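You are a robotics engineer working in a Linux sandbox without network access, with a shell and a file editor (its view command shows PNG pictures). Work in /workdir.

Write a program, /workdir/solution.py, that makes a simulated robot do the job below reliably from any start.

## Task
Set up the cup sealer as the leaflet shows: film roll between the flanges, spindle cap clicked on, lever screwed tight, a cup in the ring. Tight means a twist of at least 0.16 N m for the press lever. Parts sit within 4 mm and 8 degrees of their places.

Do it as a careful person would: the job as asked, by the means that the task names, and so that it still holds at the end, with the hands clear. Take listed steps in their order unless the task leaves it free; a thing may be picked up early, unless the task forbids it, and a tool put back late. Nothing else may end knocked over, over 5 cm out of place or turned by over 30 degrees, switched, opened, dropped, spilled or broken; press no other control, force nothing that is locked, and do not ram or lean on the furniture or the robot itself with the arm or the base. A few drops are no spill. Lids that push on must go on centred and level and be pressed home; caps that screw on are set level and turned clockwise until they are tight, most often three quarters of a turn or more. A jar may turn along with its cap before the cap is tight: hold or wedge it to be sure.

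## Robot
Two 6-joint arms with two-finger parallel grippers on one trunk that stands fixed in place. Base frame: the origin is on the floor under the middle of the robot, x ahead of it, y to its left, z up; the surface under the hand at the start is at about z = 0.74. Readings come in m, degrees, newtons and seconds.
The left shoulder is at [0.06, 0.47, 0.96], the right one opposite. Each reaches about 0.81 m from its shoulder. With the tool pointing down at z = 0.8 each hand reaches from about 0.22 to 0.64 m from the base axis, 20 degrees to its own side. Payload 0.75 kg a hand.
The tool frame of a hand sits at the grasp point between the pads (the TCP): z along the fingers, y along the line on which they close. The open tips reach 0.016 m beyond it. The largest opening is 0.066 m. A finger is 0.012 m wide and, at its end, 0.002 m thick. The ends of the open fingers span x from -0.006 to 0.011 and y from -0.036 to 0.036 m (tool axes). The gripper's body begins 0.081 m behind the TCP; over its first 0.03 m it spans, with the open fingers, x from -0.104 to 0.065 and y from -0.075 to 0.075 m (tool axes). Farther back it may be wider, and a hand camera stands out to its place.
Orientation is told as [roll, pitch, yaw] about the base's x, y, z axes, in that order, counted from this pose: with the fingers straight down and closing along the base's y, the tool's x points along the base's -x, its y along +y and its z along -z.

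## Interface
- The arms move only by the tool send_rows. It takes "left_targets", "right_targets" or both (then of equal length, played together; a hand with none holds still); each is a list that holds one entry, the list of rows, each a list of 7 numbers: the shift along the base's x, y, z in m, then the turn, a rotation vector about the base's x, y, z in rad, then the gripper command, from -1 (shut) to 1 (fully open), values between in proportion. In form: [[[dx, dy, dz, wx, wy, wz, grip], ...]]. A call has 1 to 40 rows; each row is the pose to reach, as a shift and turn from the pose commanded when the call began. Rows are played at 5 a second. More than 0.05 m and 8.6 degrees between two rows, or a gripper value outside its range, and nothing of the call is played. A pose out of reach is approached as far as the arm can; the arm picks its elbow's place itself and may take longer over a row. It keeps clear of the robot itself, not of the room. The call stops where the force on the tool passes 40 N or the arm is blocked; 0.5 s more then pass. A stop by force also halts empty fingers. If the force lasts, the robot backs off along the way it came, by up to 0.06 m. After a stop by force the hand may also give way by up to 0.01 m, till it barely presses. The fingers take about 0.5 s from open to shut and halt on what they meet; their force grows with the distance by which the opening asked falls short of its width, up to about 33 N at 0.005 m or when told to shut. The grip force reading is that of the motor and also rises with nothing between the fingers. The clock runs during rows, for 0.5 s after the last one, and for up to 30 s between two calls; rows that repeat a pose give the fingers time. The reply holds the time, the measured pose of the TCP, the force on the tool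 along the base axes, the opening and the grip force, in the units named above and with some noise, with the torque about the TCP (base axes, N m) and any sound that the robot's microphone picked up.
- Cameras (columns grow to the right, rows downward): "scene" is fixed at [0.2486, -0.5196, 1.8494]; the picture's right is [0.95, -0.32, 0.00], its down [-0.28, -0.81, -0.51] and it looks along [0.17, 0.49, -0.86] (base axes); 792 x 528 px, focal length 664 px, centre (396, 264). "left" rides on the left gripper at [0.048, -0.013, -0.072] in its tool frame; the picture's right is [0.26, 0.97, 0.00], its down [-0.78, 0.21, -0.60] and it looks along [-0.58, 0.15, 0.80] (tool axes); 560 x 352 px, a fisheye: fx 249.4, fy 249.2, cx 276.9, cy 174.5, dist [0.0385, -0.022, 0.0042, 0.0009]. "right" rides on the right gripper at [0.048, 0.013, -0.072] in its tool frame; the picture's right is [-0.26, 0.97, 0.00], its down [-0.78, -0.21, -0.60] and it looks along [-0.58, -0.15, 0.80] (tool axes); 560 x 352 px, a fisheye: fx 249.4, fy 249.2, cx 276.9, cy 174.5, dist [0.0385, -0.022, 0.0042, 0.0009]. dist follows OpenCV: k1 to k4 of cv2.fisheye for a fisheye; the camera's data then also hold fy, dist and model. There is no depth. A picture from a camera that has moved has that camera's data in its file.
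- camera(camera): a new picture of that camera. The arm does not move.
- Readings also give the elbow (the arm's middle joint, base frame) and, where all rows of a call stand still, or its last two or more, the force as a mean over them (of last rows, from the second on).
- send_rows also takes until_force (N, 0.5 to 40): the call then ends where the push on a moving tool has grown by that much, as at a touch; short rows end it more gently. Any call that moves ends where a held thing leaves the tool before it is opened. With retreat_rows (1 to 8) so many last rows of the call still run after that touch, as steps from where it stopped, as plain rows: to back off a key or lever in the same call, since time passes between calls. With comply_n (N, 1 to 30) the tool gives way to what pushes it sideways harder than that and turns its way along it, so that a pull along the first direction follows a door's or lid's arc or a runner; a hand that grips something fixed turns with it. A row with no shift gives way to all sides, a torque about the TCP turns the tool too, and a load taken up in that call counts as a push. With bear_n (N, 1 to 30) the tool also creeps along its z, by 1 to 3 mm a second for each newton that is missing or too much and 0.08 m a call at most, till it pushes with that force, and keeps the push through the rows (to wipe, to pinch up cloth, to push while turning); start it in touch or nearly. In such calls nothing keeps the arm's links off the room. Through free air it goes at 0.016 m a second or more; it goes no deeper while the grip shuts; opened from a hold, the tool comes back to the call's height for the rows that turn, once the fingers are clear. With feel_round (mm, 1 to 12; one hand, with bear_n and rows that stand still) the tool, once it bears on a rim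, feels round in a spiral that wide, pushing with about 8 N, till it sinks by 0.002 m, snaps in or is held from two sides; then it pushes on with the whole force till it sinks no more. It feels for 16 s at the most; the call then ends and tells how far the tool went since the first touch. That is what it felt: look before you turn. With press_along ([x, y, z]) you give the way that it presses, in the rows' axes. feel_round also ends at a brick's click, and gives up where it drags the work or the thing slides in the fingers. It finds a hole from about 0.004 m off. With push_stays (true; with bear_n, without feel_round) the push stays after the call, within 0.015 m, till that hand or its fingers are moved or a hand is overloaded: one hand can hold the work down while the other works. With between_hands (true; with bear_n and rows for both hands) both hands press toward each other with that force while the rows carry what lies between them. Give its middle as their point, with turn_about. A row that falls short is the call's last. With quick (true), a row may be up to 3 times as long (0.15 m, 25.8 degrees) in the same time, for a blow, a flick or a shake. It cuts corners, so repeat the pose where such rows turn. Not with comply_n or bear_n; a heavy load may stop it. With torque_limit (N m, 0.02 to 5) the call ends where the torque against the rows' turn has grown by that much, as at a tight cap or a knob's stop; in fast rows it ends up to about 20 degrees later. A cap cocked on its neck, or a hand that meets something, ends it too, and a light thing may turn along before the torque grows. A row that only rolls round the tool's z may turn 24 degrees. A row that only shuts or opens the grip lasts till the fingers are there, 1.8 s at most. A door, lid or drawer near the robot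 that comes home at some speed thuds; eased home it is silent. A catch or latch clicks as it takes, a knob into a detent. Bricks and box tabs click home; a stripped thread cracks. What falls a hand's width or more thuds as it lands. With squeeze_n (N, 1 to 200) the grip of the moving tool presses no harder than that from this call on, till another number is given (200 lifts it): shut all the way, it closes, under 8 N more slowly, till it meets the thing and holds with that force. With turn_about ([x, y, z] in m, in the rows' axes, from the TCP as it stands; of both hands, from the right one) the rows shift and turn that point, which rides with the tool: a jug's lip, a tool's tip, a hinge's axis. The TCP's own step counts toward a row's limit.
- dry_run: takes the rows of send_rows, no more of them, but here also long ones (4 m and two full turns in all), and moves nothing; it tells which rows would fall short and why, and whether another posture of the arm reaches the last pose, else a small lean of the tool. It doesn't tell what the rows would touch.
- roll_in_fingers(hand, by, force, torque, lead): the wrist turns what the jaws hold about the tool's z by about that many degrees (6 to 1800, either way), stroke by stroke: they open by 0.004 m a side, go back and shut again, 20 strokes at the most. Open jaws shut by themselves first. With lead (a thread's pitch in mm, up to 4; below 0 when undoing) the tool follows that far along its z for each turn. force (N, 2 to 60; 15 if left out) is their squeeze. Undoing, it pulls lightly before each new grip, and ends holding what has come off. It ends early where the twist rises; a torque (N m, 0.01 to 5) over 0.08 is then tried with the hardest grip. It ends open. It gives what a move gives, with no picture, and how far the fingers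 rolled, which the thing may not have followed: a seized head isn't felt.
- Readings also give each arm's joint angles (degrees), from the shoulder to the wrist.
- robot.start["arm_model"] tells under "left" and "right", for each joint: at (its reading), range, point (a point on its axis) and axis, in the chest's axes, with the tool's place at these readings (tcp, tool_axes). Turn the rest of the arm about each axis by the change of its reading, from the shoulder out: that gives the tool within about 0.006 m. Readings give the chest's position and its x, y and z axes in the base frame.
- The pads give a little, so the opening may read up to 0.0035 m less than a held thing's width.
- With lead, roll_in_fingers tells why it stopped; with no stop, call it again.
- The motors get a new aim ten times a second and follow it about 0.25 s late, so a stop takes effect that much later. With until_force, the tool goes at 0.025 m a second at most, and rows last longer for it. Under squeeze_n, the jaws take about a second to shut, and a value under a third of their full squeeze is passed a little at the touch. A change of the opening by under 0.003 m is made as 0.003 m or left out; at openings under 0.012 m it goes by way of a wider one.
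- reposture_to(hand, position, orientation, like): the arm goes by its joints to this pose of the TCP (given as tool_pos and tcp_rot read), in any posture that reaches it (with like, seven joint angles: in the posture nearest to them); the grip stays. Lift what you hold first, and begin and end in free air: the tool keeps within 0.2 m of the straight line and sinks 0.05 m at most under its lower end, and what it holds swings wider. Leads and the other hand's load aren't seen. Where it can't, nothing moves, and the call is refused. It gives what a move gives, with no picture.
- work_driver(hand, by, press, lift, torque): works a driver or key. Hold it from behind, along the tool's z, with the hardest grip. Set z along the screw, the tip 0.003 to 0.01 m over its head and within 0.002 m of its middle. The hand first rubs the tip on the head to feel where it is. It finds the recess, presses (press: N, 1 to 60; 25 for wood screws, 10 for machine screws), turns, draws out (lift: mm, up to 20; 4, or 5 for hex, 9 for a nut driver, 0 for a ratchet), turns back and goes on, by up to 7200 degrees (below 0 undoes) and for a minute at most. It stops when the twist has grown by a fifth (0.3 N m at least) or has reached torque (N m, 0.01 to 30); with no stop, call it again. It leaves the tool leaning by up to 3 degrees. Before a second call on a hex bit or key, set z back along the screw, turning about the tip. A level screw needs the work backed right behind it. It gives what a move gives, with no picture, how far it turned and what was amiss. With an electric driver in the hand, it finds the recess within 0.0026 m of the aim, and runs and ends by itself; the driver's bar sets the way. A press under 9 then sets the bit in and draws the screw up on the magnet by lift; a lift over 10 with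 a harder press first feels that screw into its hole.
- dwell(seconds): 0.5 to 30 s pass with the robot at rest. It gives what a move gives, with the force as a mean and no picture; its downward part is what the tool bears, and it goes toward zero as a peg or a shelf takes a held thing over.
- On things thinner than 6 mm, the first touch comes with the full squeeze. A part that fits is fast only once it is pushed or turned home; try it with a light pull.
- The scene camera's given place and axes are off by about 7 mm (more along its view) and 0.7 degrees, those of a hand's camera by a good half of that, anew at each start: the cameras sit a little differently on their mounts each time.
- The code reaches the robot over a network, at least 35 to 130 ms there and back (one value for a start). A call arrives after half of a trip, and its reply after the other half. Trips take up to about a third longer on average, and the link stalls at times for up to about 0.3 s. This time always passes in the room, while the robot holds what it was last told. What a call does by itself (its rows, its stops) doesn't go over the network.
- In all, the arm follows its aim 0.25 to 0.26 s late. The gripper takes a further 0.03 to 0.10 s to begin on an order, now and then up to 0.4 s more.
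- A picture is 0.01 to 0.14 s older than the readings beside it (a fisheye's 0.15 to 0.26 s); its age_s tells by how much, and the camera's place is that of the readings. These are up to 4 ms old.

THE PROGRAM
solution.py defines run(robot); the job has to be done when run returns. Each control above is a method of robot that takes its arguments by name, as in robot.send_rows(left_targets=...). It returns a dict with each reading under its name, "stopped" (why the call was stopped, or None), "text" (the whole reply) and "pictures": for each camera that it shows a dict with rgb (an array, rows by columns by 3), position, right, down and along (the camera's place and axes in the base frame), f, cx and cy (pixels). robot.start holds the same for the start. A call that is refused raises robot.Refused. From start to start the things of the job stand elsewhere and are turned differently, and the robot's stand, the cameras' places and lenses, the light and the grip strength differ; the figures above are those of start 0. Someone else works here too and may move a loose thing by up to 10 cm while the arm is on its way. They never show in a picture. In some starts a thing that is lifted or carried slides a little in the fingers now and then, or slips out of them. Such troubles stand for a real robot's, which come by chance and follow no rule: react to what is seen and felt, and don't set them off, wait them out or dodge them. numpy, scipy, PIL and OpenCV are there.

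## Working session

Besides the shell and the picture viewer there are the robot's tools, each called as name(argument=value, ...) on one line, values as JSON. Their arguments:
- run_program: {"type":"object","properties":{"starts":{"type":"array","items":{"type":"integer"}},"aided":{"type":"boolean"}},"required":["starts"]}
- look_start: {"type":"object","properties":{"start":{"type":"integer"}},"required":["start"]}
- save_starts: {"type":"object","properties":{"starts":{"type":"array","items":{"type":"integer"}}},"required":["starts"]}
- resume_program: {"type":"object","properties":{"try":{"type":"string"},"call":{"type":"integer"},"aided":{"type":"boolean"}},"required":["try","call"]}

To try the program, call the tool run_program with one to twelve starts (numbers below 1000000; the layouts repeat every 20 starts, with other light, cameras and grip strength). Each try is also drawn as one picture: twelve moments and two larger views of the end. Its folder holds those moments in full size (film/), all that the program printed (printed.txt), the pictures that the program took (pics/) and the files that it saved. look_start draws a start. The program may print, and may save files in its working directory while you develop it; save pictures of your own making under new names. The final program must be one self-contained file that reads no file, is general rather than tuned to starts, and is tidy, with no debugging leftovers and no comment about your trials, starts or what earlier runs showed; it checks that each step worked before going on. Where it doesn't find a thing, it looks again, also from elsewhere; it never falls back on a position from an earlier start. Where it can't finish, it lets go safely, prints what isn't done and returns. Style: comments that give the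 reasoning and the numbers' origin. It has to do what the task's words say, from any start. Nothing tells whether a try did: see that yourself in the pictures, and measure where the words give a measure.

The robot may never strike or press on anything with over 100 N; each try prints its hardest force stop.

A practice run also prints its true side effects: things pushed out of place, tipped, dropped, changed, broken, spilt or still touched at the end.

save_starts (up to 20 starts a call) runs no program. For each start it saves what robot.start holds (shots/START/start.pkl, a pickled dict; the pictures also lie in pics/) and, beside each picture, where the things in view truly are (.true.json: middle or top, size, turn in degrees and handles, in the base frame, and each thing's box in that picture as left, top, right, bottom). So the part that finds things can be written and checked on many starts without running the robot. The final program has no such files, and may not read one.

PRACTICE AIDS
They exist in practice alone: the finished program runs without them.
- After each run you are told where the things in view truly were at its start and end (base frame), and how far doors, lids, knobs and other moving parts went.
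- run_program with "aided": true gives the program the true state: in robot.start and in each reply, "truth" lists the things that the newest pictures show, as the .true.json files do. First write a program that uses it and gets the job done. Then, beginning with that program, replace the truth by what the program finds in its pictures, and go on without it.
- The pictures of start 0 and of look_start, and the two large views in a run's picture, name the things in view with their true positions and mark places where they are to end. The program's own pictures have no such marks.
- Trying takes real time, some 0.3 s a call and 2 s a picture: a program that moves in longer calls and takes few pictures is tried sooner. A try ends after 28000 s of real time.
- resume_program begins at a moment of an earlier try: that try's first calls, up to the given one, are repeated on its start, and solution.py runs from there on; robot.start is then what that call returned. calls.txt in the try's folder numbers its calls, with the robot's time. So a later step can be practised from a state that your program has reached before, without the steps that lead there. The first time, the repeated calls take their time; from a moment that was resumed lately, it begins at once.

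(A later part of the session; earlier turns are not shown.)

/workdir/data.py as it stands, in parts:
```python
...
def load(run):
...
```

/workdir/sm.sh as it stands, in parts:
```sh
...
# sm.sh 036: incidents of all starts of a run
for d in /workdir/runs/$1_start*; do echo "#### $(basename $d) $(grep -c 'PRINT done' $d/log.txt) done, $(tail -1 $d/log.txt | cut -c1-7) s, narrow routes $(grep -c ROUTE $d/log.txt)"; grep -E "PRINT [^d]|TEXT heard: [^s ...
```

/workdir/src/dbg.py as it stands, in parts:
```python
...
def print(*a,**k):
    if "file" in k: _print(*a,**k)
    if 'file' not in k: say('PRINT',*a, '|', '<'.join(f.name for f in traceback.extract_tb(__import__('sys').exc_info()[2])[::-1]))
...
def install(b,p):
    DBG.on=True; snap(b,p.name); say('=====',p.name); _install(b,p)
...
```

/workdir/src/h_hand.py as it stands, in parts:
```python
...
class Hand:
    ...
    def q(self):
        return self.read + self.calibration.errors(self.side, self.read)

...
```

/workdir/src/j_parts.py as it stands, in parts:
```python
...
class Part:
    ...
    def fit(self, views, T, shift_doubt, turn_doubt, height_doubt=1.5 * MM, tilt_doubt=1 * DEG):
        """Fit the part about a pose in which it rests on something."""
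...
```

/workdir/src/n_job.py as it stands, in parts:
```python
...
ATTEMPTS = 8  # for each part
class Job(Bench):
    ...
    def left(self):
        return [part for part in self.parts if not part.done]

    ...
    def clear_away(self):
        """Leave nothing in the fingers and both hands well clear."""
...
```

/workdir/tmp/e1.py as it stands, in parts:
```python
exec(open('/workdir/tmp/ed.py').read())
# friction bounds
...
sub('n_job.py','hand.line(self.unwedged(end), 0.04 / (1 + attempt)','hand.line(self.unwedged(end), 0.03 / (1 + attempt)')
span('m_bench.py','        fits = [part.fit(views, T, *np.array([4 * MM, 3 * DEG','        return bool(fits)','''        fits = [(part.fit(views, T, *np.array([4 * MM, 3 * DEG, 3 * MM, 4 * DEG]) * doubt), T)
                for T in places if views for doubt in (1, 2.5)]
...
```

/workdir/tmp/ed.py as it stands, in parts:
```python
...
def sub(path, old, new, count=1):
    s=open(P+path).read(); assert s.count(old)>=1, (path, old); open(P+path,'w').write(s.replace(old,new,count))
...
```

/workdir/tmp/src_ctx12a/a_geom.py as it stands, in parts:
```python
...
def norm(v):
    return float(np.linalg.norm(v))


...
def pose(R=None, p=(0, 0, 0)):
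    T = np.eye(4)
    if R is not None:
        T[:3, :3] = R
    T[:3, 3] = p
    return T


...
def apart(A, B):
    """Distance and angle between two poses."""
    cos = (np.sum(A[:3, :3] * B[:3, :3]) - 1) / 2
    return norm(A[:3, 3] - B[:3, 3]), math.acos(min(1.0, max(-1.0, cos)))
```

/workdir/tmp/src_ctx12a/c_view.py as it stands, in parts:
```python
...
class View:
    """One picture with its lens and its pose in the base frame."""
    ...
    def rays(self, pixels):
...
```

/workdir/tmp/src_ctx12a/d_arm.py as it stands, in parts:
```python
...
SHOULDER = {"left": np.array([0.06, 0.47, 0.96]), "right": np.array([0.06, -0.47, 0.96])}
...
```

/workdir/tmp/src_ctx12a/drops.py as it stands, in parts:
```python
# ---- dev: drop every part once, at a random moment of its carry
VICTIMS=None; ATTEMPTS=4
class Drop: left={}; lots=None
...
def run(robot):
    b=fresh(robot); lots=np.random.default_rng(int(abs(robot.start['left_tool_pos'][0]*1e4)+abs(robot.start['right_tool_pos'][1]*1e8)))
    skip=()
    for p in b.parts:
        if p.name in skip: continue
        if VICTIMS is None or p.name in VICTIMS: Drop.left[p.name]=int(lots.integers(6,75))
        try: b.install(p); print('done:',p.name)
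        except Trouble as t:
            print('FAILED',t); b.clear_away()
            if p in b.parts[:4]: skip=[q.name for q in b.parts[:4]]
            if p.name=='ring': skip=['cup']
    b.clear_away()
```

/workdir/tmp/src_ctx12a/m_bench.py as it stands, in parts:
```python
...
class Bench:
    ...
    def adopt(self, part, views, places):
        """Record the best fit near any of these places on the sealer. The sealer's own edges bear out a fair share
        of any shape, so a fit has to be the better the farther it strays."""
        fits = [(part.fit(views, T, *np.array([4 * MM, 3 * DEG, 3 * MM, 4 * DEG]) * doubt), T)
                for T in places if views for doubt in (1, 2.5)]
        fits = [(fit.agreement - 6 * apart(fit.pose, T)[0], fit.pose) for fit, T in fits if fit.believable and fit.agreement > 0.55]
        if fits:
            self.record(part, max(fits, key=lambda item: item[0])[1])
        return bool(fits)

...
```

View /workdir/tmp/v.png

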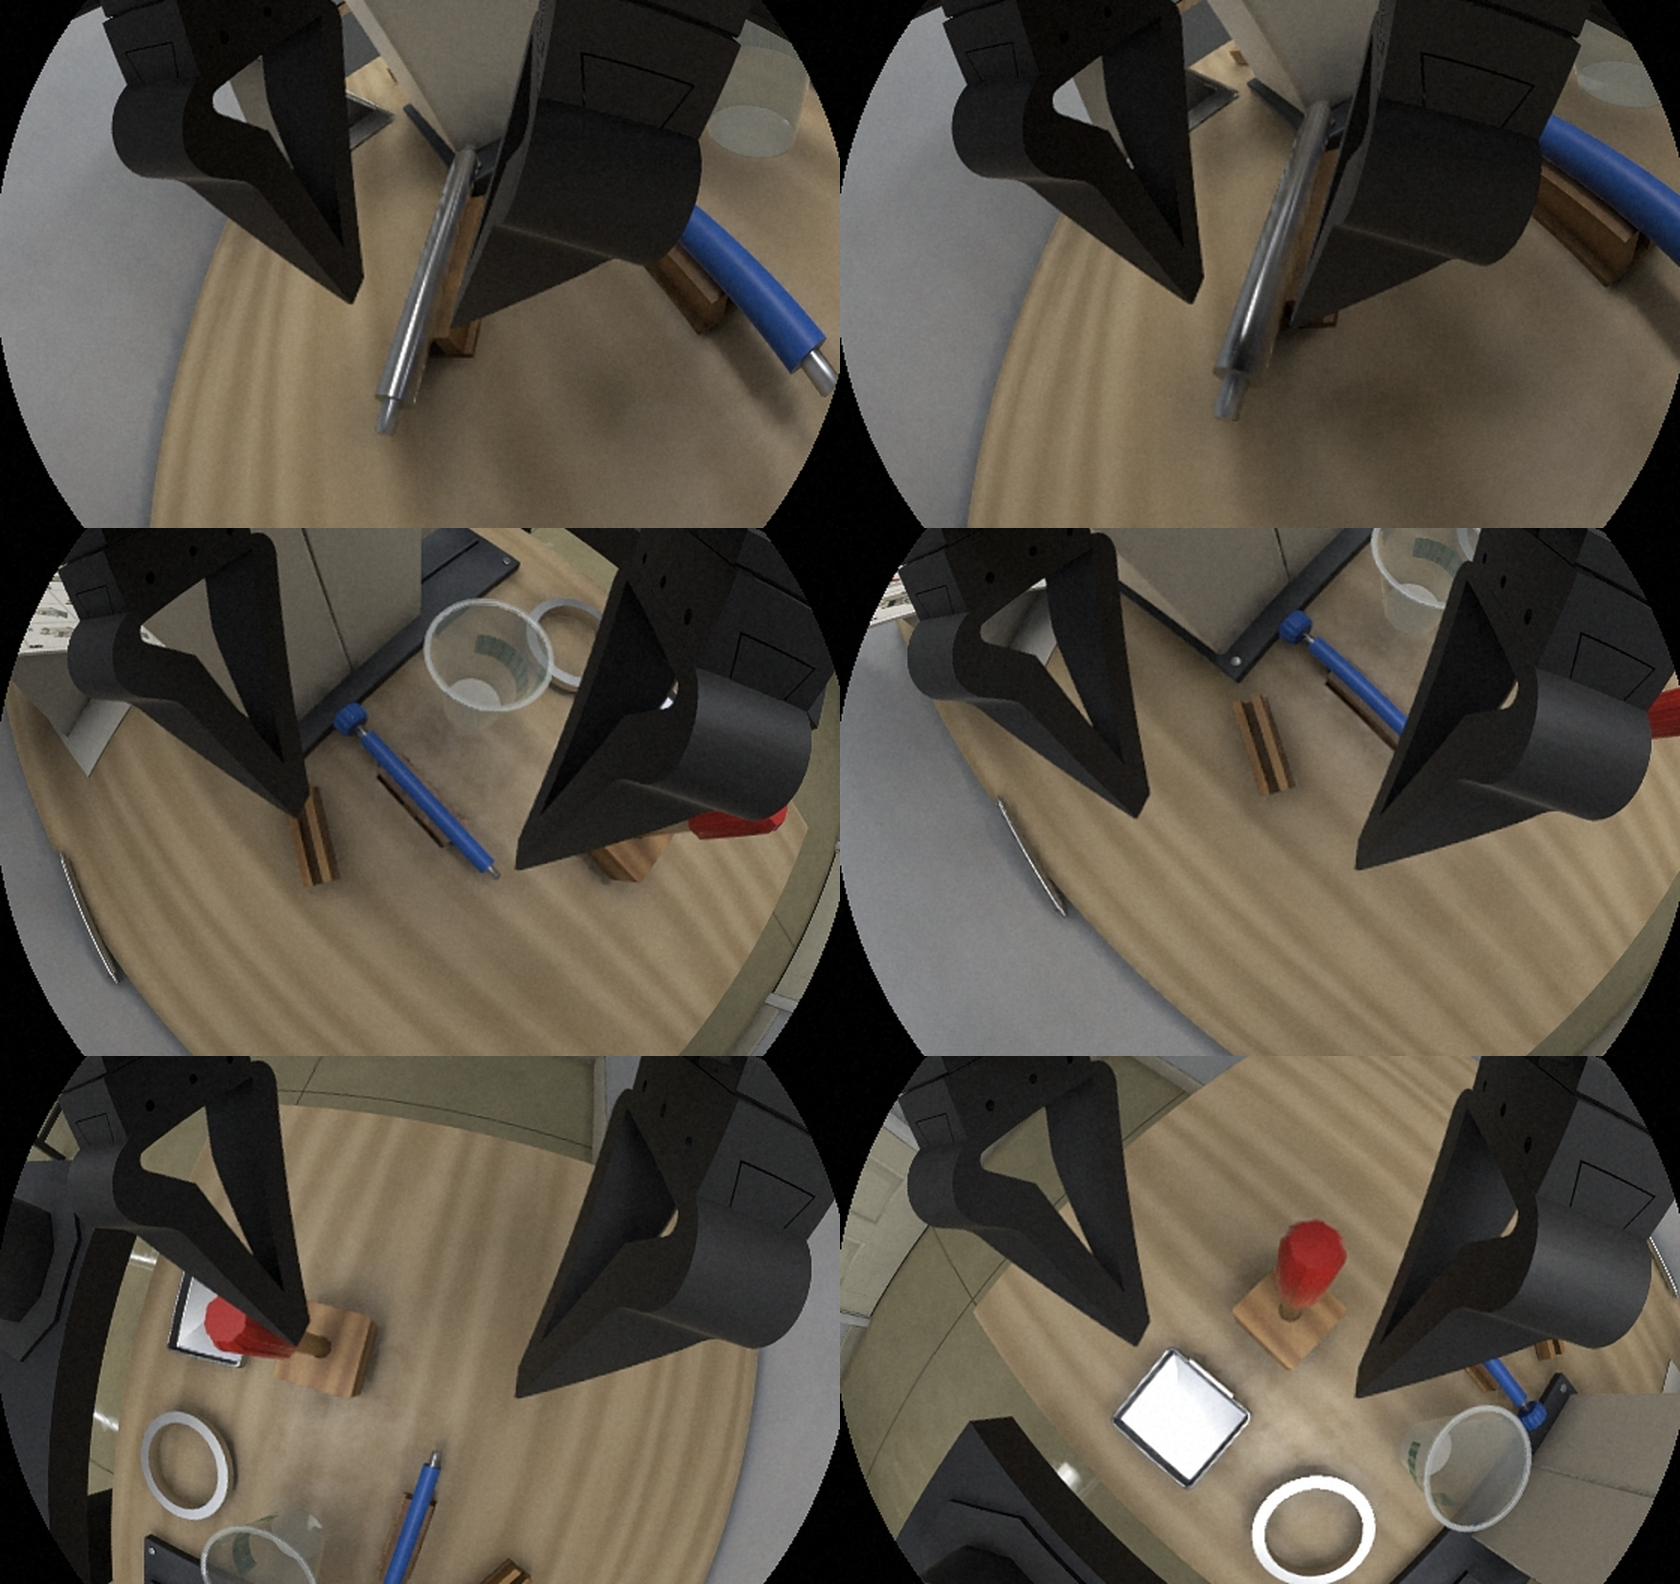

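```bash
cd /workdir && cat dev.py | head -30; sed -n 1,75p src/c_view.py; cat runs/052_start80/pics/293_left.json
```

```text
# dev helpers: loads src modules into this namespace
import pickle,json,sys,os,time,glob
for f in ['head']+sorted(os.path.basename(p)[:-3] for p in glob.glob('/workdir/src/[a-z]_*.py')):
    exec(compile(open(f'/workdir/src/{f}.py').read(),f'/workdir/src/{f}.py','exec'))
from PIL import Image, ImageDraw
from mont import mont
np.set_printoptions(precision=4,suppress=True,linewidth=170)
def overlay(view,items,scale=2,crop=None,flip=True,ignore=()):
    im=cv2.resize(view.rgb,None,fx=scale,fy=scale,interpolation=cv2.INTER_CUBIC).copy()
    cols=[(0,255,0),(255,0,255),(0,255,255),(255,255,0),(255,60,60),(80,120,255)]
    allp=[]
    for i,(shape,M) in enumerate(items):
        o=Outline(view,shape,M,ignore); allp.append(o.pixels)
        for p in o.pixels:
            q=(p+.5)*scale-.5
            cv2.circle(im,(int(q[0]*16),int(q[1]*16)),12,cols[i%6],-1,cv2.LINE_AA,4)
    I=Image.fromarray(im)
    if crop=='auto':
        p=np.concatenate(allp)
        if len(p): c=(p.min(0)+p.max(0))/2; w=max((p.max(0)-p.min(0)).max()/2+12,30); crop=(c[0]-w,c[1]-w,c[0]+w,c[1]+w)
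        else: crop=None
    if crop is not None: I=I.crop([int(c*scale) for c in crop])
    return I.rotate(180) if flip and view.dist is not None else I
# ---------------------------------------------------------------- pictures and edge fitting

class View:
    """One picture with its lens and its pose in the base frame."""

    def __init__(self, picture):
        self.rgb = np.asarray(picture["rgb"])[:, :, :3]
        self.height, self.width = self.rgb.shape[:2]
        self.focal = np.array([picture["f"], picture.get("fy", picture["f"])], np.float32)
        self.centre = np.array([picture["cx"], picture["cy"]], np.float32)
        self.dist = np.array(picture["dist"], np.float32) if picture.get("model") == "fisheye" else None
        self.given = frame(picture["along"], np.array(picture["down"], float), picture["position"])
        self.pose = self.given
        self.doubt = np.zeros((6, 6))  # the pose errs by twist(doubt @ z), z being a unit normal
        self.blockers = {}  # name: (shape, pose) of the things that may be in the way
        self.usable = np.zeros((self.height, self.width), bool)
        self.usable[3:-3, 3:-3] = True
        if self.dist is not None:
            rows, columns = np.indices(self.usable.shape)
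            # The fisheye's image circle ends about 280 px from its centre.
            self.usable &= np.hypot(columns - self.centre[0], rows - self.centre[1]) < 272
        self.wood = self.read = None  # the table's tone in this camera, and the arm's readings
        self.source, self.by_hue = self, False  # copies of a view share what is worked out from its pixels
        self.maps, self.colours = {}, None

    def project(self, points):
        if self.dist is None:
            return self.centre + self.focal * points[..., :2] / np.maximum(points[..., 2:], 1e-3)
        r = np.maximum(np.hypot(points[..., 0], points[..., 1]), 1e-9)
        return self.centre + self.focal * points[..., :2] * (self._bend(np.arctan2(r, points[..., 2])) / r)[..., None]

    def _bend(self, angle):
        k, a = self.dist, angle * angle
        return angle * (1 + a * (k[0] + a * (k[1] + a * (k[2] + a * k[3]))))

    def rays(self, pixels):
        d = (np.asarray(pixels, float) - self.centre) / self.focal
        r = np.maximum(np.linalg.norm(d, axis=-1, keepdims=True), 1e-9)
        if self.dist is None:
            angle = np.arctan(r)
        else:
            angle = r.copy()
            for _ in range(5):
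                angle += r - self._bend(angle)
        return np.concatenate([d / r * np.sin(angle), np.cos(angle)], axis=-1)

    def lookup(self, image, pixels):
        """Nearest pixel values; outside the picture those of its border."""
        u = np.clip(np.rint(pixels[..., 0]), 0, self.width - 1).astype(int)
        v = np.clip(np.rint(pixels[..., 1]), 0, self.height - 1).astype(int)
        return image[v, u]

    def hues(self):
        """The same view with the edges of hue alone: the glint on a steel rod outshines its outline but has no hue."""
        view = copy.copy(self)
        view.by_hue = True
        return view

    def edge_maps(self, blur):
        """For each of 8 edge directions, how near every second pixel is to such an edge (up to 127)."""
        if (self.by_hue, blur) not in self.maps:
            gx, gy, light = gradients(self.source, self.by_hue)
            xx, xy, yy = (cv2.transform(a * b, np.ones((1, a.shape[2]))) for a, b in ((gx, gx), (gx, gy), (gy, gy)))
            maps = {1: [], 2: [], 3: [], 4: []}
            for a in np.arange(8) * math.pi / 8:
                c, s = math.cos(a), math.sin(a)
                across = np.maximum(c * c * xx + 2 * c * s * xy + s * s * yy, 0)
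                along = np.maximum(xx + yy - across, 0)
                strength = cv2.GaussianBlur(edge_strength(np.sqrt(across) - 1.5 * np.sqrt(along), light) * self.usable, (0, 0), 0.8)
                # Less what is usual round about, or print and clutter would bear out any shape.
                for size, planes in maps.items():
                    spread = cv2.dilate(strength, cv2.getStructuringElement(cv2.MORPH_ELLIPSE, (2 * size + 1,) * 2))[::2, ::2]
                    near = cv2.GaussianBlur(spread, (0, 0), 0.3 * size) - 0.8 * cv2.blur(spread, (21, 21))
                    planes.append((127 * near * self.usable[::2, ::2]).astype(np.int8))
            self.maps.update({(self.by_hue, size): np.array(planes) for size, planes in maps.items()})
{"position": [0.6191, 0.3279, 1.0798], "right": [0.6463, -0.7372, 0.1966], "down": [-0.7458, -0.6649, -0.0414], "along": [0.1612, -0.1198, -0.9796], "f": 249.4, "cx": 276.9, "cy": 174.5, "fy": 249.2, "dist": [0.0385, -0.022, 0.0042, 0.0009], "model": "fisheye", "age_s": 0.211}
```

```bash
cd /workdir && cat src/d_arm.py; cat off.py
```

```text
# ---------------------------------------------------------------- arm kinematics

# Link lengths and joint ranges as robot.start["arm_model"] gives them.
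SHOULDER = {"left": np.array([0.06, 0.47, 0.96]), "right": np.array([0.06, -0.47, 0.96])}
SENSE = {"left": -1.0, "right": 1.0}  # the left arm's three rolling joints count the other way
UPPER_ARM, FOREARM, HAND = np.array([0.0595, 0.0, 0.3]), 0.3, 0.1998
RANGES = np.array([[-175, 175], [-104, 70], [2, 178], [-175, 175], [-105, 126], [-175, 175]]) * DEG
# The hand cameras on their nominal mounts, in the tool frame.
MOUNT = {side: frame((-0.577, -0.152 * s, 0.8024), np.array([-0.7756, -0.2052 * s, -0.597]),
                     (0.0483, 0.0127 * s, -0.0724)) for side, s in SENSE.items()}


def chain(side, q):
    """The tool pose, and a point on and the direction of each joint's axis."""
    s = SENSE[side]
    R1 = rot_z(s * q[0])
    elbow = SHOULDER[side] + R1 @ rot_y(q[1]) @ UPPER_ARM
    R3 = R1 @ rot_y(q[1] + q[2])
    wrist = elbow + FOREARM * R3[:, 2]
    R4 = R3 @ rot_z(s * q[3])
    R6 = R4 @ rot_y(q[4]) @ rot_z(s * q[5])
    return (pose(R6, wrist + HAND * R6[:, 2]),
            np.array([SHOULDER[side], SHOULDER[side], elbow, wrist, wrist, wrist]),
            np.array([s * EZ, R1[:, 1], R1[:, 1], s * R3[:, 2], R4[:, 1], s * R6[:, 2]]))


def forward(side, q):
    return chain(side, q)[0]


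def inverse(side, T):
    """The joint angles for tool poses, elbow up and wrist bent forward. Out of reach, the elbow comes out straight."""
    s = SENSE[side]
    x, y, z = np.moveaxis(T[..., :3, 3] - HAND * T[..., :3, 2] - SHOULDER[side], -1, 0)
    upper, lean = norm(UPPER_ARM), math.atan2(UPPER_ARM[0], UPPER_ARM[2])
    cos = np.clip((x * x + y * y + z * z - upper ** 2 - FOREARM ** 2) / (2 * upper * FOREARM), -1, 1)
    bend, waist = np.arccos(cos), np.arctan2(y, x)
    shoulder = np.arctan2(np.hypot(x, y), z) - lean - np.arctan2(FOREARM * np.sin(bend), upper + FOREARM * cos)
    forearm = Rotation.from_euler("ZY", np.c_[np.ravel(waist), np.ravel(shoulder + bend + lean)])
    M = forearm.inv().as_matrix().reshape(T[..., :3, :3].shape) @ T[..., :3, :3]
    return np.stack([s * waist, shoulder, bend + lean, s * np.arctan2(M[..., 1, 2], M[..., 0, 2]),
                     np.arccos(np.clip(M[..., 2, 2], -1, 1)), s * np.arctan2(M[..., 2, 1], -M[..., 2, 0])], axis=-1)


def forward_many(side, Q):
    """Tool poses and elbows for many postures."""
    s = SENSE[side]
    upper = Rotation.from_euler("ZY", np.c_[s * Q[:, 0], Q[:, 1]])
    fore = upper * Rotation.from_euler("Y", Q[:, 2:3])
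    T = np.tile(np.eye(4), (len(Q), 1, 1))
    T[:, :3, :3] = (fore * Rotation.from_euler("ZYZ", Q[:, 3:] * (s, 1, s))).as_matrix()
    elbows = SHOULDER[side] + upper.apply(UPPER_ARM)
    T[:, :3, 3] = elbows + fore.apply((0, 0, FOREARM)) + HAND * T[:, :3, 2]
    return T, elbows


def jacobian(side, q, point):
    """The tool's turn and the shift of a point that rides on it, for each joint's turn."""
    _, points, axes = chain(side, q)
    return np.c_[axes, np.cross(axes, point - points)].T


def moments(side, q):
    """Gravity's moment about each joint in N m. Upper arm, forearm and hand of such an arm weigh about 0.8 kg each."""
    T, points, axes = chain(side, q)
    centres = np.array([0.3 * points[1] + 0.7 * points[2], 0.4 * points[2] + 0.6 * points[3], apply(T, (-0.02, 0, -0.1))])
    borne = np.array([centres[k:].sum(0) - len(centres[k:]) * p for k, p in zip((0, 0, 1, 2, 2, 2), points)])
    return (np.cross(borne, (0, 0, -0.8 * 9.81)) * axes).sum(1)


# The postures in use: inside the ranges by more than the readings err, the elbow never quite straight and
# the wrist never straight, as there the robot's choice of joints for a pose can't be foreseen.
LOWEST = np.array([-100, -95, 24, -165, 16, -168]) * DEG
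HIGHEST = np.array([100, 66, 168, 165, 120, 168]) * DEG
WELL_BENT = 48 * DEG  # with a straighter elbow, the joints' friction alone reads as 25 N and more, near the stop at 40 N


def slack(Q):
    """How far postures are inside those bounds."""
    return np.minimum(Q - LOWEST, HIGHEST - Q).min(-1)


# offline restore of a snapshot: b=off('017*/cap')
import os; os.environ['OMP_NUM_THREADS']=os.environ['OPENBLAS_NUM_THREADS']='1'
exec(open('/workdir/dev.py').read())
os.makedirs('/workdir/tmp/o',exist_ok=True); os.chdir('/workdir/tmp/o'); exec(open('/workdir/src/dbg.py').read()); os.chdir('/workdir')
class Fake: start=None; Refused=Exception
def off(path): return restore(Fake,path)
print=_print
```

```bash
cd /workdir && cat > tmp/w.py <<'EOF'
exec(open('/workdir/dev.py').read())
p=json.load(open('runs/052_start80/pics/293_left.json')); p['rgb']=np.array(Image.open('runs/052_start80/pics/293_left.png'))
v=View(p)
for x,y in ((1000-840,800-528),(1066-840,914-528)):
    px=np.array([560-x/1.5,352-y/1.5]); r=v.pose[:3,:3]@v.rays(px); P=v.pose[:3,3]+r*(0.748-v.pose[2,3])/r[2]
    print(P, norm(P-SHOULDER['left']))
EOF
python3 tmp/w.py; grep -n "believable" -B12 -A8 src/j_parts.py | sed -n 1,60p
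```

```text
[0.9112 0.0321 0.748 ] 0.9804082583211915
[0.9412 0.2015 0.748 ] 0.945303620633142
120-    def fit(self, views, T, shift_doubt, turn_doubt, height_doubt=1.5 * MM, tilt_doubt=1 * DEG):
121-        """Fit the part about a pose in which it rests on something."""
122-        middle = shift(apply(T, self.centre))
123-        spread = np.diag([tilt_doubt, tilt_doubt, turn_doubt, shift_doubt, shift_doubt, height_doubt])
124-        if self.is_round:
125-            spread[:3] -= np.outer(T[:3, 2], T[:3, 2]) @ spread[:3]
126-        by_hue = self.glints and middle[2, 3] < TABLE + 0.12  # hue tells steel from the wooden table, not from the sealer
127-        if by_hue and abs(T[2, 2]) < 0.5:  # from afar, the ends of a steel rod hardly show
128-            spread[3:, 3:] += 5 * MM * np.outer(T[:3, 2], T[:3, 2])
129-        fit = track([v.hues() for v in views] if by_hue else views, self.shape, middle, spread, inv(middle) @ T, (self.name,))
130-        fit.colour = self.colour_share(views, fit.pose)
131-        # True places reach a share of 0.5 to 0.8, and a colour of 0.7 or more unless they are seen edge-on.
132:        fit.believable = fit.support > 30 and fit.share > 0.42 and (fit.colour > 0.5 or fit.share > 0.6)
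133-        return fit
134-
135-
136-class Finder:
137-    """Searches views for parts. Their colours, laid on level planes and averaged over the views, propose places;
138-    a fit of the edges decides."""
139-
140-    STEP, RISE = 0.004, 0.008
--
204-
205-    def find(self, part, others, fallen):
206-        """The best fit of the part that doesn't lie inside one of the other parts, or None."""
207-        fits = []
208-        for score, T in self.proposals(part, part.lies + part.falls * fallen, 10):
209-            if score > max([0.3] + [(0.7 if fallen else 0.8) * fit.score for fit in fits]):
210-                fit = part.fit(self.best_views(part, T), T, 4 * MM, 4 * DEG, 2 * MM, (4 if fallen else 1.5) * DEG)
211-                # From above, heights are hard to tell; a part that has never been lifted likely lies as it came.
212-                likely = part.origin is None and any(abs(T[2, 3] - TABLE - lie[2, 3]) < MM for lie in part.lies)
213-                fit.score, fit.rating = score, fit.share + 0.3 * fit.colour + 0.3 * score + 0.1 * likely
214-                points = apply(fit.pose, np.concatenate(list(part.paint.values())))
215-                apart_from_others = all(np.mean(o.shape.distance(apply(inv(o.pose), points)) < 3 * MM) < 0.3 for o in others)
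216:                if fit.believable and fit.colour > 0.5 and apart_from_others:
217-                    fits.append(fit)
218-        return max(fits, key=lambda f: f.rating, default=None)
```

```bash
cd /workdir && grep -E "PRINT.*(held thing left|slipped out)" runs/0[345]*/log.txt | sed 's/the commanded pose is now the measured one//' | cut -c1-230; ls -d runs/0{30,31,33,34,35,36,40,43,45,52}_* 2>/dev/null | wc -l; echo; grep -h "choose roller" runs/0[45]*/log.txt | awk 'NR%2==0' | cut -c8-90 | head -50
```

```text
runs/030_start0/log.txt: 188.1 PRINT inner flange: the right arm was stopped: stopped in row 1 (right hand): the held thing left the tool;  | send<follow<settle<g<put<bring<install
runs/036_start32/log.txt: 298.8 PRINT film roll: the right arm was stopped: stopped in row 8 (right hand): the held thing left the tool;  | send<follow<trace<line<g<pick<bring<install
runs/039_start1/log.txt:1381.6 PRINT cup: the left arm was stopped: stopped in row 11 (left hand): the held thing left the tool;  | send<follow<follow<trace<line<g<pick<bring<install
runs/052_start80/log.txt: 746.7 PRINT roller: the left arm was stopped: stopped in row 9 (left hand): the held thing left the tool;  | send<follow<trace<line<g<pick<bring<install
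58

choose roller 0.78 left 0 p [-6.1  3.5 58. ] z [ 0.9 -0.5  0. ]
choose roller 0.79 left 0 p [ -6.6  -2.4 -58. ] z [0.9 0.3 0. ]
choose roller 0.78 left 0 p [ -6.1  -3.5 -58. ] z [0.9 0.5 0. ]
choose roller 0.63 left 0 p [ -6.1  -3.5 -58. ] z [0.9 0.5 0. ]
choose roller 0.71 left 0 p [-6.6  2.4 58. ] z [ 0.9 -0.3  0. ]
choose roller -0.09 left 0 p [ -8.4   7.1 -58. ] z [ 0.8 -0.6  0. ]
choose roller 0.15 left 0 p [-6.4  2.3 59.8] z [ 0.9 -0.3 -0.3]
choose roller 0.47 left 0 p [-5.9  3.4 59.8] z [ 0.8 -0.5 -0.3]
choose roller 0.78 left 0 p [-6.1  3.5 58. ] z [ 0.9 -0.5  0. ]
choose roller 0.75 left 0 p [ -6.8   0.  -59.8] z [ 1.  -0.   0.3]
choose roller 0.79 left 0 p [-6.9  1.2 58. ] z [ 1.  -0.2  0. ]
choose roller 0.59 left 0 p [ -6.1  -3.5 -58. ] z [0.9 0.5 0. ]
choose roller 0.43 left 0 p [ -5.9  -3.4 -59.8] z [0.8 0.5 0.3]
choose roller 0.79 left 0 p [-6.6  2.4 58. ] z [ 0.9 -0.3  0. ]
choose roller 0.58 left 0 p [-5.9  3.4 59.8] z [ 0.8 -0.5 -0.3]
choose roller 0.24 left 0 p [9.5 5.5 0. ] z [-0.9 -0.5  0. ]
choose roller 0.71 left 0 p [ -6.4  -2.3 -59.8] z [0.9 0.3 0.3]
choose roller 0.57 left 0 p [-5.9  3.4 59.8] z [ 0.8 -0.5 -0.3]
choose roller 0.78 left 0 p [-6.6  2.4 58. ] z [ 0.9 -0.3  0. ]
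choose roller 0.75 left 0 p [ -6.8   0.  -59.8] z [ 1.  -0.   0.3]
choose roller 0.79 left 0 p [ -6.6  -2.4 -58. ] z [0.9 0.3 0. ]
choose roller 0.78 left 0 p [-6.1  3.5 58. ] z [ 0.9 -0.5  0. ]
choose roller 0.77 left 0 p [ -6.1  -3.5 -58. ] z [0.9 0.5 0. ]
choose roller 0.36 left 0 p [ -5.2  -4.3 -59.8] z [0.7 0.6 0.3]
choose roller 0.66 left 0 p [-6.6  2.4 58. ] z [ 0.9 -0.3  0. ]
choose roller 0.60 left 0 p [-5.9  3.4 59.8] z [ 0.8 -0.5 -0.3]
choose roller 0.78 left 0 p [-6.1  3.5 58. ] z [ 0.9 -0.5  0. ]
choose roller 0.79 left 0 p [-6.6  2.4 58. ] z [ 0.9 -0.3  0. ]
choose roller 0.71 left 0 p [ -5.9   3.4 -56.2] z [ 0.8 -0.5 -0.3]
choose roller 0.79 left 0 p [ -6.6  -2.4 -58. ] z [0.9 0.3 0. ]
choose roller 0.59 left 0 p [ -5.9  -3.4 -59.8] z [0.8 0.5 0.3]
choose roller 0.78 left 0 p [ -6.1  -3.5 -58. ] z [0.9 0.5 0. ]
choose roller 0.28 right 0 p [ -6.   -1.1 -61.5] z [0.9 0.2 0.5]
choose roller 0.75 left 0 p [-6.6  2.4 58. ] z [ 0.9 -0.3  0. ]
choose roller 0.79 left 0 p [-6.6  2.4 58. ] z [ 0.9 -0.3  0. ]
choose roller 0.78 left 0 p [-6.1  3.5 58. ] z [ 0.9 -0.5  0. ]
choose roller 0.79 left 0 p [-6.9  1.2 58. ] z [ 1.  -0.2  0. ]
choose roller 0.61 left 0 p [ -6.1  -3.5 -58. ] z [0.9 0.5 0. ]
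choose roller 0.33 left 0 p [-5.2  4.3 59.8] z [ 0.7 -0.6 -0.3]
choose roller 0.68 left 0 p [-6.6  2.4 58. ] z [ 0.9 -0.3  0. ]
choose roller 0.44 left 0 p [ -6.1  -3.5 -58. ] z [0.9 0.5 0. ]
```

```bash
cd /workdir && python3 - <<'EOF'
exec(open('/workdir/tmp/ed.py').read())
sub('m_bench.py','''        of any shape, so a fit has to be the better the farther it strays."""''','''        of any shape, so a fit has to be the better the farther it strays and the less of it shows."""''')
sub('m_bench.py','''        fits = [(fit.agreement - 6 * apart(fit.pose, T)[0], fit.pose) for fit, T in fits if fit.believable and fit.agreement > 0.55]
''','''        fits = [(fit.agreement - 6 * apart(fit.pose, T)[0], fit.pose) for fit, T in fits
                if fit.believable and fit.agreement > 0.5 + 5 / fit.support]
''')
s=open('/workdir/src/drops.py').read()
s=s.replace("int(lots.integers(6,75))","int(lots.integers(*RANGE))").replace("VICTIMS=None; ATTEMPTS=4","VICTIMS=None; ATTEMPTS=4; RANGE=(7,10)")
s=s.replace("try: b.install(p); print('done:',p.name)","try:\n            while not p.done: b.install(b.left()[0])")
s=s.replace("        if p.name in skip: continue\n","        if p.name in skip: p.done=p.fastened=True; continue\n")
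s=s.replace("print('FAILED',t); b.clear_away()","print('FAILED',t); b.clear_away()\n            for q in b.parts[:b.parts.index(p)+1]:\n                if not q.done: q.done=q.fastened=True")
open('/workdir/src/drops.py','w').write(s)
EOF
cat src/drops.py; ./build.sh src/dbg.py src/drops.py && echo ok
```

```text
# ---- dev: drop every part once, at a random moment of its carry
VICTIMS=None; ATTEMPTS=4; RANGE=(7,10)
class Drop: left={}; lots=None
_follow=Hand.follow
def follow(h,path,push=None,ease=True):
    p=h.held
    if p is not None and push is None and Drop.left.get(p.name,-1)>=0:
        if Drop.left[p.name]<len(path):
            k=Drop.left.pop(p.name); _follow(h,path[:k+1],None,False)
            say('DROP',p.name,p.middle*1000); h.set_grip(min(OPEN,h.opening+.02),4); h.set_grip(0.0,4)
            if not h.holds(): raise Stopped('injected drop')
            return _follow(h,path[k:],push,ease)
        Drop.left[p.name]-=len(path)
    return _follow(h,path,push,ease)
Hand.follow=follow
def run(robot):
    b=fresh(robot); lots=np.random.default_rng(int(abs(robot.start['left_tool_pos'][0]*1e4)+abs(robot.start['right_tool_pos'][1]*1e8)))
    skip=()
    for p in b.parts:
        if p.name in skip: p.done=p.fastened=True; continue
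        if VICTIMS is None or p.name in VICTIMS: Drop.left[p.name]=int(lots.integers(*RANGE))
        try:
            while not p.done: b.install(b.left()[0])
        except Trouble as t:
            print('FAILED',t); b.clear_away()
            for q in b.parts[:b.parts.index(p)+1]:
                if not q.done: q.done=q.fastened=True
            if p in b.parts[:4]: skip=[q.name for q in b.parts[:4]]
            if p.name=='ring': skip=['cup']
    b.clear_away()
ok
```

run_program(starts=[89,90,91,92,93,94,95,96])

```text
start 89: the program ran to its end; ended at 2618 s after 968 calls; force stops 3, the hardest at 44 N; side effects: none; picture: runs/053_start89/film.png
truly, at the start (base frame, m): orange flange middle [0.548, -0.15, 0.788], turned 100.0 degrees; orange flange middle [0.563, -0.231, 0.788], turned 100.0 degrees; film roll middle [0.382, -0.119, 0.776], turned -150.0 degrees; steel roller middle [0.733, 0.282, 0.766], turned 60.0 degrees; blue winder middle [0.612, 0.36, 0.766], turned 88.0 degrees; drip pan middle [0.356, 0.446, 0.756], turned 177.0 degrees; cup ring middle [0.355, 0.276, 0.75], turned -90.0 degrees; plastic cup middle [0.492, 0.347, 0.792], turned -116.0 degrees; spindle cap middle [0.496, -0.319, 0.768], turned -116.0 degrees; press lever middle [0.495, 0.51, 0.844], turned -101.0 degrees; roll rest middle [0.382, -0.119, 0.746], turned -61.0 degrees
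truly, at the end (base frame, m): orange flange middle [0.615, 0.169, 1.054], turned -180.0 degrees; orange flange middle [0.615, 0.019, 1.054], turned 0.0 degrees; film roll middle [0.615, 0.094, 1.054], turned -180.0 degrees; steel roller middle [0.961, 0.187, 0.748], turned -22.0 degrees; blue winder middle [0.48, 0.091, 1.012], turned 180.0 degrees; drip pan middle [0.37, 0.101, 0.771], turned -90.0 degrees; cup ring middle [0.372, 0.101, 0.88], turned -28.0 degrees; plastic cup middle [0.372, 0.1, 0.84], turned -129.0 degrees; spindle cap middle [0.615, -0.006, 1.055], turned 0.0 degrees; press lever middle [0.528, 0.1, 1.09], turned -91.0 degrees; lever block middle [0.494, 0.512, 0.765], turned -99.0 degrees

start 90: the program ran to its end; ended at 2265 s after 836 calls; force stops 2, the hardest at 47 N; side effects: sealer roll on the floor; picture: runs/053_start90/film.png
truly, at the start (base frame, m): orange flange middle [0.547, -0.148, 0.788], turned 118.0 degrees; orange flange middle [0.586, -0.221, 0.788], turned 118.0 degrees; film roll middle [0.403, -0.2, 0.776], turned -149.0 degrees; steel roller middle [0.671, 0.326, 0.766], turned 78.0 degrees; blue winder middle [0.592, 0.385, 0.766], turned 93.0 degrees; drip pan middle [0.318, 0.504, 0.756], turned -108.0 degrees; cup ring middle [0.335, 0.293, 0.75], turned -125.0 degrees; plastic cup middle [0.479, 0.324, 0.792], turned -93.0 degrees; spindle cap middle [0.355, -0.342, 0.768], turned -86.0 degrees; press lever middle [0.505, 0.546, 0.753], turned -175.0 degrees; roll rest middle [0.403, -0.2, 0.746], turned -60.0 degrees
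truly, at the end (base frame, m): orange flange middle [0.615, 0.169, 1.054], turned 179.0 degrees; orange flange middle [0.586, -0.221, 0.788], turned 118.0 degrees; steel roller middle [0.445, 0.099, 0.905], turned 0.0 degrees; blue winder middle [0.479, 0.09, 1.012], turned 0.0 degrees; drip pan middle [0.37, 0.101, 0.771], turned -90.0 degrees; cup ring middle [0.372, 0.099, 0.88], turned -76.0 degrees; plastic cup middle [0.372, 0.099, 0.84], turned -129.0 degrees; spindle cap middle [0.355, -0.342, 0.768], turned -86.0 degrees; press lever middle [0.528, 0.1, 1.09], turned 119.0 degrees; cap rest middle [0.355, -0.341, 0.746], turned -86.0 degrees; lever block middle [0.49, 0.48, 0.765], turned -90.0 degrees

start 91: the program ran to its end; ended at 2678 s after 950 calls; force stops 0; side effects: sealer lock on the floor; picture: runs/053_start91/film.png
truly, at the start (base frame, m): orange flange middle [0.537, -0.124, 0.788], turned 63.0 degrees; orange flange middle [0.499, -0.198, 0.788], turned 63.0 degrees; film roll middle [0.385, -0.076, 0.776], turned 178.0 degrees; steel roller middle [0.72, 0.288, 0.766], turned 74.0 degrees; blue winder middle [0.624, 0.372, 0.766], turned 87.0 degrees; drip pan middle [0.35, 0.524, 0.756], turned -155.0 degrees; cup ring middle [0.329, 0.302, 0.75], turned -101.0 degrees; plastic cup middle [0.495, 0.298, 0.792], turned -121.0 degrees; spindle cap middle [0.328, -0.202, 0.768], turned -61.0 degrees; press lever middle [0.398, 0.528, 0.765], turned 146.0 degrees; roll rest middle [0.385, -0.075, 0.746], turned -88.0 degrees; cap rest middle [0.328, -0.202, 0.746], turned -61.0 degrees
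truly, at the end (base frame, m): orange flange middle [0.615, 0.169, 1.054], turned 0.0 degrees; orange flange middle [0.615, 0.018, 1.054], turned -2.0 degrees; film roll middle [0.615, 0.094, 1.054], turned 180.0 degrees; steel roller middle [0.956, 0.433, 0.748], turned -153.0 degrees; blue winder middle [0.481, 0.09, 1.012], turned -180.0 degrees; drip pan middle [0.37, 0.101, 0.771], turned -90.0 degrees; cup ring middle [0.372, 0.101, 0.88], turned -4.0 degrees; plastic cup middle [0.373, 0.1, 0.84], turned 108.0 degrees; press lever middle [0.528, 0.1, 1.09], turned -77.0 degrees; lever block middle [0.495, 0.478, 0.765], turned -93.0 degrees

start 92: the program ran to its end; ended at 2894 s after 1041 calls; force stops 2, the hardest at 46 N; side effects: sealer lock on the floor; sealer guide on the floor; picture: runs/053_start92/film.png
truly, at the start (base frame, m): orange flange middle [0.52, -0.159, 0.788], turned 85.0 degrees; orange flange middle [0.512, -0.241, 0.788], turned 85.0 degrees; film roll middle [0.355, -0.176, 0.776], turned 155.0 degrees; steel roller middle [0.651, 0.313, 0.766], turned 99.0 degrees; blue winder middle [0.59, 0.336, 0.766], turned 85.0 degrees; drip pan middle [0.339, 0.517, 0.756], turned -103.0 degrees; cup ring middle [0.331, 0.348, 0.75], turned -161.0 degrees; plastic cup middle [0.48, 0.325, 0.792], turned -90.0 degrees; spindle cap middle [0.357, -0.311, 0.768], turned -61.0 degrees; press lever middle [0.504, 0.569, 0.753], turned -37.0 degrees; roll rest middle [0.355, -0.176, 0.746], turned -115.0 degrees; cap rest middle [0.357, -0.311, 0.746], turned -61.0 degrees
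truly, at the end (base frame, m): orange flange middle [0.615, 0.169, 1.054], turned 0.0 degrees; orange flange middle [0.615, 0.017, 1.054], turned 2.0 degrees; film roll middle [0.615, 0.094, 1.054], turned 0.0 degrees; blue winder middle [0.48, 0.09, 1.012], turned 0.0 degrees; drip pan middle [0.37, 0.101, 0.771], turned -90.0 degrees; cup ring middle [0.372, 0.1, 0.88], turned 89.0 degrees; plastic cup middle [0.372, 0.099, 0.84], turned 43.0 degrees; spindle cap middle [0.606, -1.183, 0.019], turned 168.0 degrees; press lever middle [0.528, 0.1, 1.09], turned 149.0 degrees; lever block middle [0.49, 0.48, 0.765], turned -90.0 degrees; cap rest middle [0.355, -0.312, 0.746], turned -63.0 degrees

start 93: the program ran to its end; ended at 2176 s after 776 calls; force stops 0; side effects: sealer roll on the floor; picture: runs/053_start93/film.png
truly, at the start (base frame, m): orange flange middle [0.507, -0.138, 0.788], turned 85.0 degrees; orange flange middle [0.5, -0.22, 0.788], turned 85.0 degrees; film roll middle [0.368, -0.099, 0.776], turned 170.0 degrees; steel roller middle [0.68, 0.241, 0.766], turned 104.0 degrees; blue winder middle [0.603, 0.33, 0.766], turned 83.0 degrees; drip pan middle [0.357, 0.526, 0.756], turned 4.0 degrees; cup ring middle [0.333, 0.293, 0.75], turned -89.0 degrees; plastic cup middle [0.476, 0.304, 0.792], turned -82.0 degrees; spindle cap middle [0.566, -0.29, 0.768], turned -93.0 degrees; press lever middle [0.571, 0.596, 0.753], turned 145.0 degrees; roll rest middle [0.368, -0.099, 0.746], turned -101.0 degrees
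truly, at the end (base frame, m): orange flange middle [0.615, 0.169, 1.054], turned -180.0 degrees; orange flange middle [0.499, -0.221, 0.788], turned 85.0 degrees; film roll middle [0.66, -0.761, 0.029], turned 146.0 degrees; steel roller middle [0.444, 0.1, 0.905], turned 0.0 degrees; blue winder middle [0.48, 0.09, 1.012], turned 180.0 degrees; drip pan middle [0.37, 0.101, 0.771], turned -90.0 degrees; cup ring middle [0.372, 0.101, 0.88], turned -80.0 degrees; plastic cup middle [0.372, 0.101, 0.84], turned 62.0 degrees; spindle cap middle [0.566, -0.29, 0.768], turned -93.0 degrees; press lever middle [0.528, 0.1, 1.09], turned -162.0 degrees; lever block middle [0.49, 0.48, 0.765], turned -90.0 degrees

start 94: the program ran to its end; ended at 2258 s after 814 calls; force stops 2, the hardest at 46 N; side effects: sealer roll on the floor; picture: runs/053_start94/film.png
truly, at the start (base frame, m): orange flange middle [0.501, -0.072, 0.788], turned 88.0 degrees; orange flange middle [0.498, -0.154, 0.788], turned 88.0 degrees; film roll middle [0.38, -0.151, 0.776], turned -177.0 degrees; steel roller middle [0.72, 0.277, 0.766], turned 155.0 degrees; blue winder middle [0.578, 0.335, 0.766], turned 79.0 degrees; drip pan middle [0.423, 0.508, 0.756], turned -67.0 degrees; cup ring middle [0.326, 0.301, 0.75], turned 39.0 degrees; plastic cup middle [0.48, 0.32, 0.792], turned -90.0 degrees; spindle cap middle [0.355, -0.277, 0.768], turned -124.0 degrees; press lever middle [0.553, 0.51, 0.844], turned -88.0 degrees; roll rest middle [0.38, -0.151, 0.746], turned -88.0 degrees; flange rest middle [0.5, -0.113, 0.753], turned -92.0 degrees
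truly, at the end (base frame, m): orange flange middle [0.615, 0.169, 1.054], turned 176.0 degrees; orange flange middle [0.498, -0.156, 0.788], turned 88.0 degrees; film roll middle [0.228, -0.514, 0.029], turned 9.0 degrees; steel roller middle [0.445, 0.1, 0.905], turned 0.0 degrees; blue winder middle [0.481, 0.09, 1.012], turned 0.0 degrees; drip pan middle [0.37, 0.1, 0.771], turned -89.0 degrees; cup ring middle [0.371, 0.101, 0.88], turned 158.0 degrees; plastic cup middle [0.371, 0.101, 0.84], turned -125.0 degrees; spindle cap middle [0.355, -0.277, 0.768], turned -124.0 degrees; press lever middle [0.528, 0.1, 1.09], turned -86.0 degrees

start 95: the program ran to its end; ended at 2478 s after 855 calls; force stops 0; side effects: none; picture: runs/053_start95/film.png
truly, at the start (base frame, m): orange flange middle [0.471, -0.062, 0.788], turned 82.0 degrees; orange flange middle [0.46, -0.144, 0.788], turned 82.0 degrees; film roll middle [0.327, -0.187, 0.776], turned 150.0 degrees; steel roller middle [0.697, 0.339, 0.766], turned 133.0 degrees; blue winder middle [0.593, 0.33, 0.766], turned 94.0 degrees; drip pan middle [0.364, 0.457, 0.756], turned 79.0 degrees; cup ring middle [0.354, 0.282, 0.75], turned -86.0 degrees; plastic cup middle [0.5, 0.328, 0.792], turned -87.0 degrees; spindle cap middle [0.515, -0.284, 0.768], turned -83.0 degrees; press lever middle [0.49, 0.604, 0.753], turned -161.0 degrees; roll rest middle [0.327, -0.187, 0.746], turned -121.0 degrees; flange rest middle [0.466, -0.103, 0.753], turned -98.0 degrees
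truly, at the end (base frame, m): orange flange middle [0.615, 0.169, 1.054], turned 0.0 degrees; orange flange middle [0.615, 0.019, 1.054], turned 1.0 degrees; film roll middle [0.615, 0.094, 1.054], turned -180.0 degrees; steel roller middle [0.838, 0.605, 0.748], turned -114.0 degrees; blue winder middle [0.48, 0.091, 1.012], turned 0.0 degrees; drip pan middle [0.37, 0.101, 0.771], turned -90.0 degrees; cup ring middle [0.372, 0.1, 0.88], turned -60.0 degrees; plastic cup middle [0.372, 0.101, 0.84], turned -167.0 degrees; spindle cap middle [0.615, -0.006, 1.055], turned 0.0 degrees; press lever middle [0.528, 0.1, 1.09], turned 115.0 degrees; lever block middle [0.49, 0.48, 0.765], turned -90.0 degrees

start 96: the program ran to its end; ended at 2453 s after 923 calls; force stops 2, the hardest at 43 N; side effects: none; picture: runs/053_start96/film.png
truly, at the start (base frame, m): orange flange middle [0.495, -0.098, 0.788], turned 50.0 degrees; orange flange middle [0.442, -0.161, 0.788], turned 50.0 degrees; film roll middle [0.31, -0.153, 0.776], turned -165.0 degrees; steel roller middle [0.688, 0.307, 0.766], turned 135.0 degrees; blue winder middle [0.577, 0.318, 0.766], turned 96.0 degrees; drip pan middle [0.353, 0.561, 0.756], turned -164.0 degrees; cup ring middle [0.338, 0.29, 0.75], turned -70.0 degrees; plastic cup middle [0.477, 0.339, 0.792], turned 176.0 degrees; spindle cap middle [0.349, -0.334, 0.768], turned -106.0 degrees; press lever middle [0.579, 0.546, 0.753], turned 176.0 degrees; roll rest middle [0.31, -0.153, 0.746], turned -75.0 degrees; flange rest middle [0.469, -0.129, 0.753], turned -130.0 degrees
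truly, at the end (base frame, m): orange flange middle [0.615, 0.169, 1.054], turned -180.0 degrees; orange flange middle [0.448, -0.112, 0.777], turned -104.0 degrees; film roll middle [0.615, 0.094, 1.054], turned 180.0 degrees; blue winder middle [0.481, 0.09, 1.012], turned 0.0 degrees; drip pan middle [0.37, 0.1, 0.771], turned -89.0 degrees; cup ring middle [0.372, 0.1, 0.88], turned 33.0 degrees; plastic cup middle [0.371, 0.101, 0.84], turned 126.0 degrees; spindle cap middle [0.349, -0.334, 0.768], turned -106.0 degrees; press lever middle [0.528, 0.1, 1.09], turned 120.0 degrees; cap rest middle [0.349, -0.333, 0.746], turned -106.0 degrees
```

```bash
cd /workdir; for d in runs/053_*; do echo "#### $d"; grep -E "PRINT [^d]|Traceback" $d/log.txt | grep -v "injected drop" | sed 's/the commanded pose is now the measured one//; s/(the readings are from after the stop)//; s/<install.*//' | cut -c1-170; done; grep -l Traceback runs/053_*/printed.txt
```

```text
#### runs/053_start89
 286.3 PRINT inner flange: the left arm was stopped: stopped in row 9 (left hand): the force on the tool passed its limit at 40 N ;  | send<follow<follow<trace<line<g<ent
1091.7 PRINT roller: the fingers closed to 0 mm on the roller | take<pick<bring
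1257.3 PRINT roller: the left arm was stopped: stopped in row 6 (left hand): the force on the tool passed its limit at 44 N ;  | send<follow<follow<trace<line<g<take<pick
1340.6 PRINT roller: the left arm was stopped: stopped in row 6 (left hand): the force on the tool passed its limit at 44 N ;  | send<follow<follow<trace<line<g<take<pick
1430.4 PRINT roller: something holds the left hand back | settle<g<take<pick<bring
1430.4 PRINT FAILED giving up on the roller | install
#### runs/053_start90
 302.2 PRINT inner flange: the left arm was stopped: stopped in row 7 (left hand): the force on the tool passed its limit at 40 N ;  | send<follow<follow<trace<line<g<sli
 560.5 PRINT film roll: the film roll can't be found | locate
 697.0 PRINT film roll: the film roll can't be found | locate
 848.0 PRINT film roll: the film roll can't be found | locate
 848.0 PRINT FAILED giving up on the film roll | install
1229.3 PRINT pan: held like this, the pan can't be handed over | hand_over<put<bring
1229.3 PRINT pan: held like this, the pan can't be handed over | hand_over<put<bring
#### runs/053_start91
 921.1 PRINT cap: the cap can't be found | locate
1050.6 PRINT cap: the cap can't be found | locate
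1125.2 PRINT cap: the cap is not where it was | close_fit<pick<bring
1125.2 PRINT FAILED giving up on the cap | install
1186.3 PRINT roller: neither hand can get hold of the roller | pick<bring
1314.2 PRINT roller: the roller can't be found | locate
1460.5 PRINT roller: the roller can't be found | locate
1460.5 PRINT FAILED giving up on the roller | install
#### runs/053_start92
 364.6 PRINT inner flange: the left arm was stopped: stopped in row 6 (left hand): the force on the tool passed its limit at 40 N ;  | send<follow<follow<trace<line<g<sli
 962.5 PRINT cap: the cap can't be found | locate
1096.8 PRINT cap: the cap can't be found | locate
1227.2 PRINT cap: the cap can't be found | locate
1227.2 PRINT FAILED giving up on the cap | install
1408.5 PRINT roller: the roller can't be found | locate
1570.5 PRINT roller: the roller is not where it was | close_fit<take<pick<bring
1708.2 PRINT roller: the roller can't be found | locate
1708.2 PRINT FAILED giving up on the roller | install
#### runs/053_start93
 474.4 PRINT film roll: the film roll can't be found | locate
 615.3 PRINT film roll: the film roll can't be found | locate
 752.1 PRINT film roll: the film roll can't be found | locate
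 752.1 PRINT FAILED giving up on the film roll | install
1543.3 PRINT cup: a straight move of the right hand leaves its reach | trace<line<g<take<hand_over<put<set_down<turn_round<bring
#### runs/053_start94
 315.2 PRINT inner flange: the left arm was stopped: stopped in row 12 (left hand): the force on the tool passed its limit at 40 N ;  | send<follow<follow<trace<wiggle<g<
 584.6 PRINT film roll: the film roll can't be found | locate
 732.6 PRINT film roll: the film roll can't be found | locate
 878.4 PRINT film roll: the film roll can't be found | locate
 878.4 PRINT FAILED giving up on the film roll | install
#### runs/053_start95
1127.6 PRINT roller: neither hand can get hold of the roller | pick<bring
1173.5 PRINT roller: neither hand can get hold of the roller | pick<bring
1208.9 PRINT roller: neither hand can get hold of the roller | pick<bring
1208.9 PRINT FAILED giving up on the roller | install
#### runs/053_start96
 300.1 PRINT inner flange: the left arm was stopped: stopped in row 10 (left hand): the force on the tool passed its limit at 40 N ;  | send<follow<follow<trace<wiggle<g<
 715.0 PRINT outer flange: the fingers closed to 0 mm on the outer flange | take<hand_over<put<bring
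 756.0 PRINT outer flange: the fingers closed to 0 mm on the outer flange | take<hand_over<put<bring
 891.6 PRINT outer flange: the fingers closed to 0 mm on the outer flange | take<hand_over<put<bring
 891.6 PRINT FAILED giving up on the outer flange | install
1023.6 PRINT roller: the roller is not where it was | close_fit<pick<bring
1056.0 PRINT roller: the roller is not where it was | close_fit<pick<bring
1231.8 PRINT roller: something holds the left hand back | settle<g<take<pick<bring
1231.8 PRINT FAILED giving up on the roller | install
1864.2 PRINT lever: the lever is not where it was | close_fit<pick<bring
```

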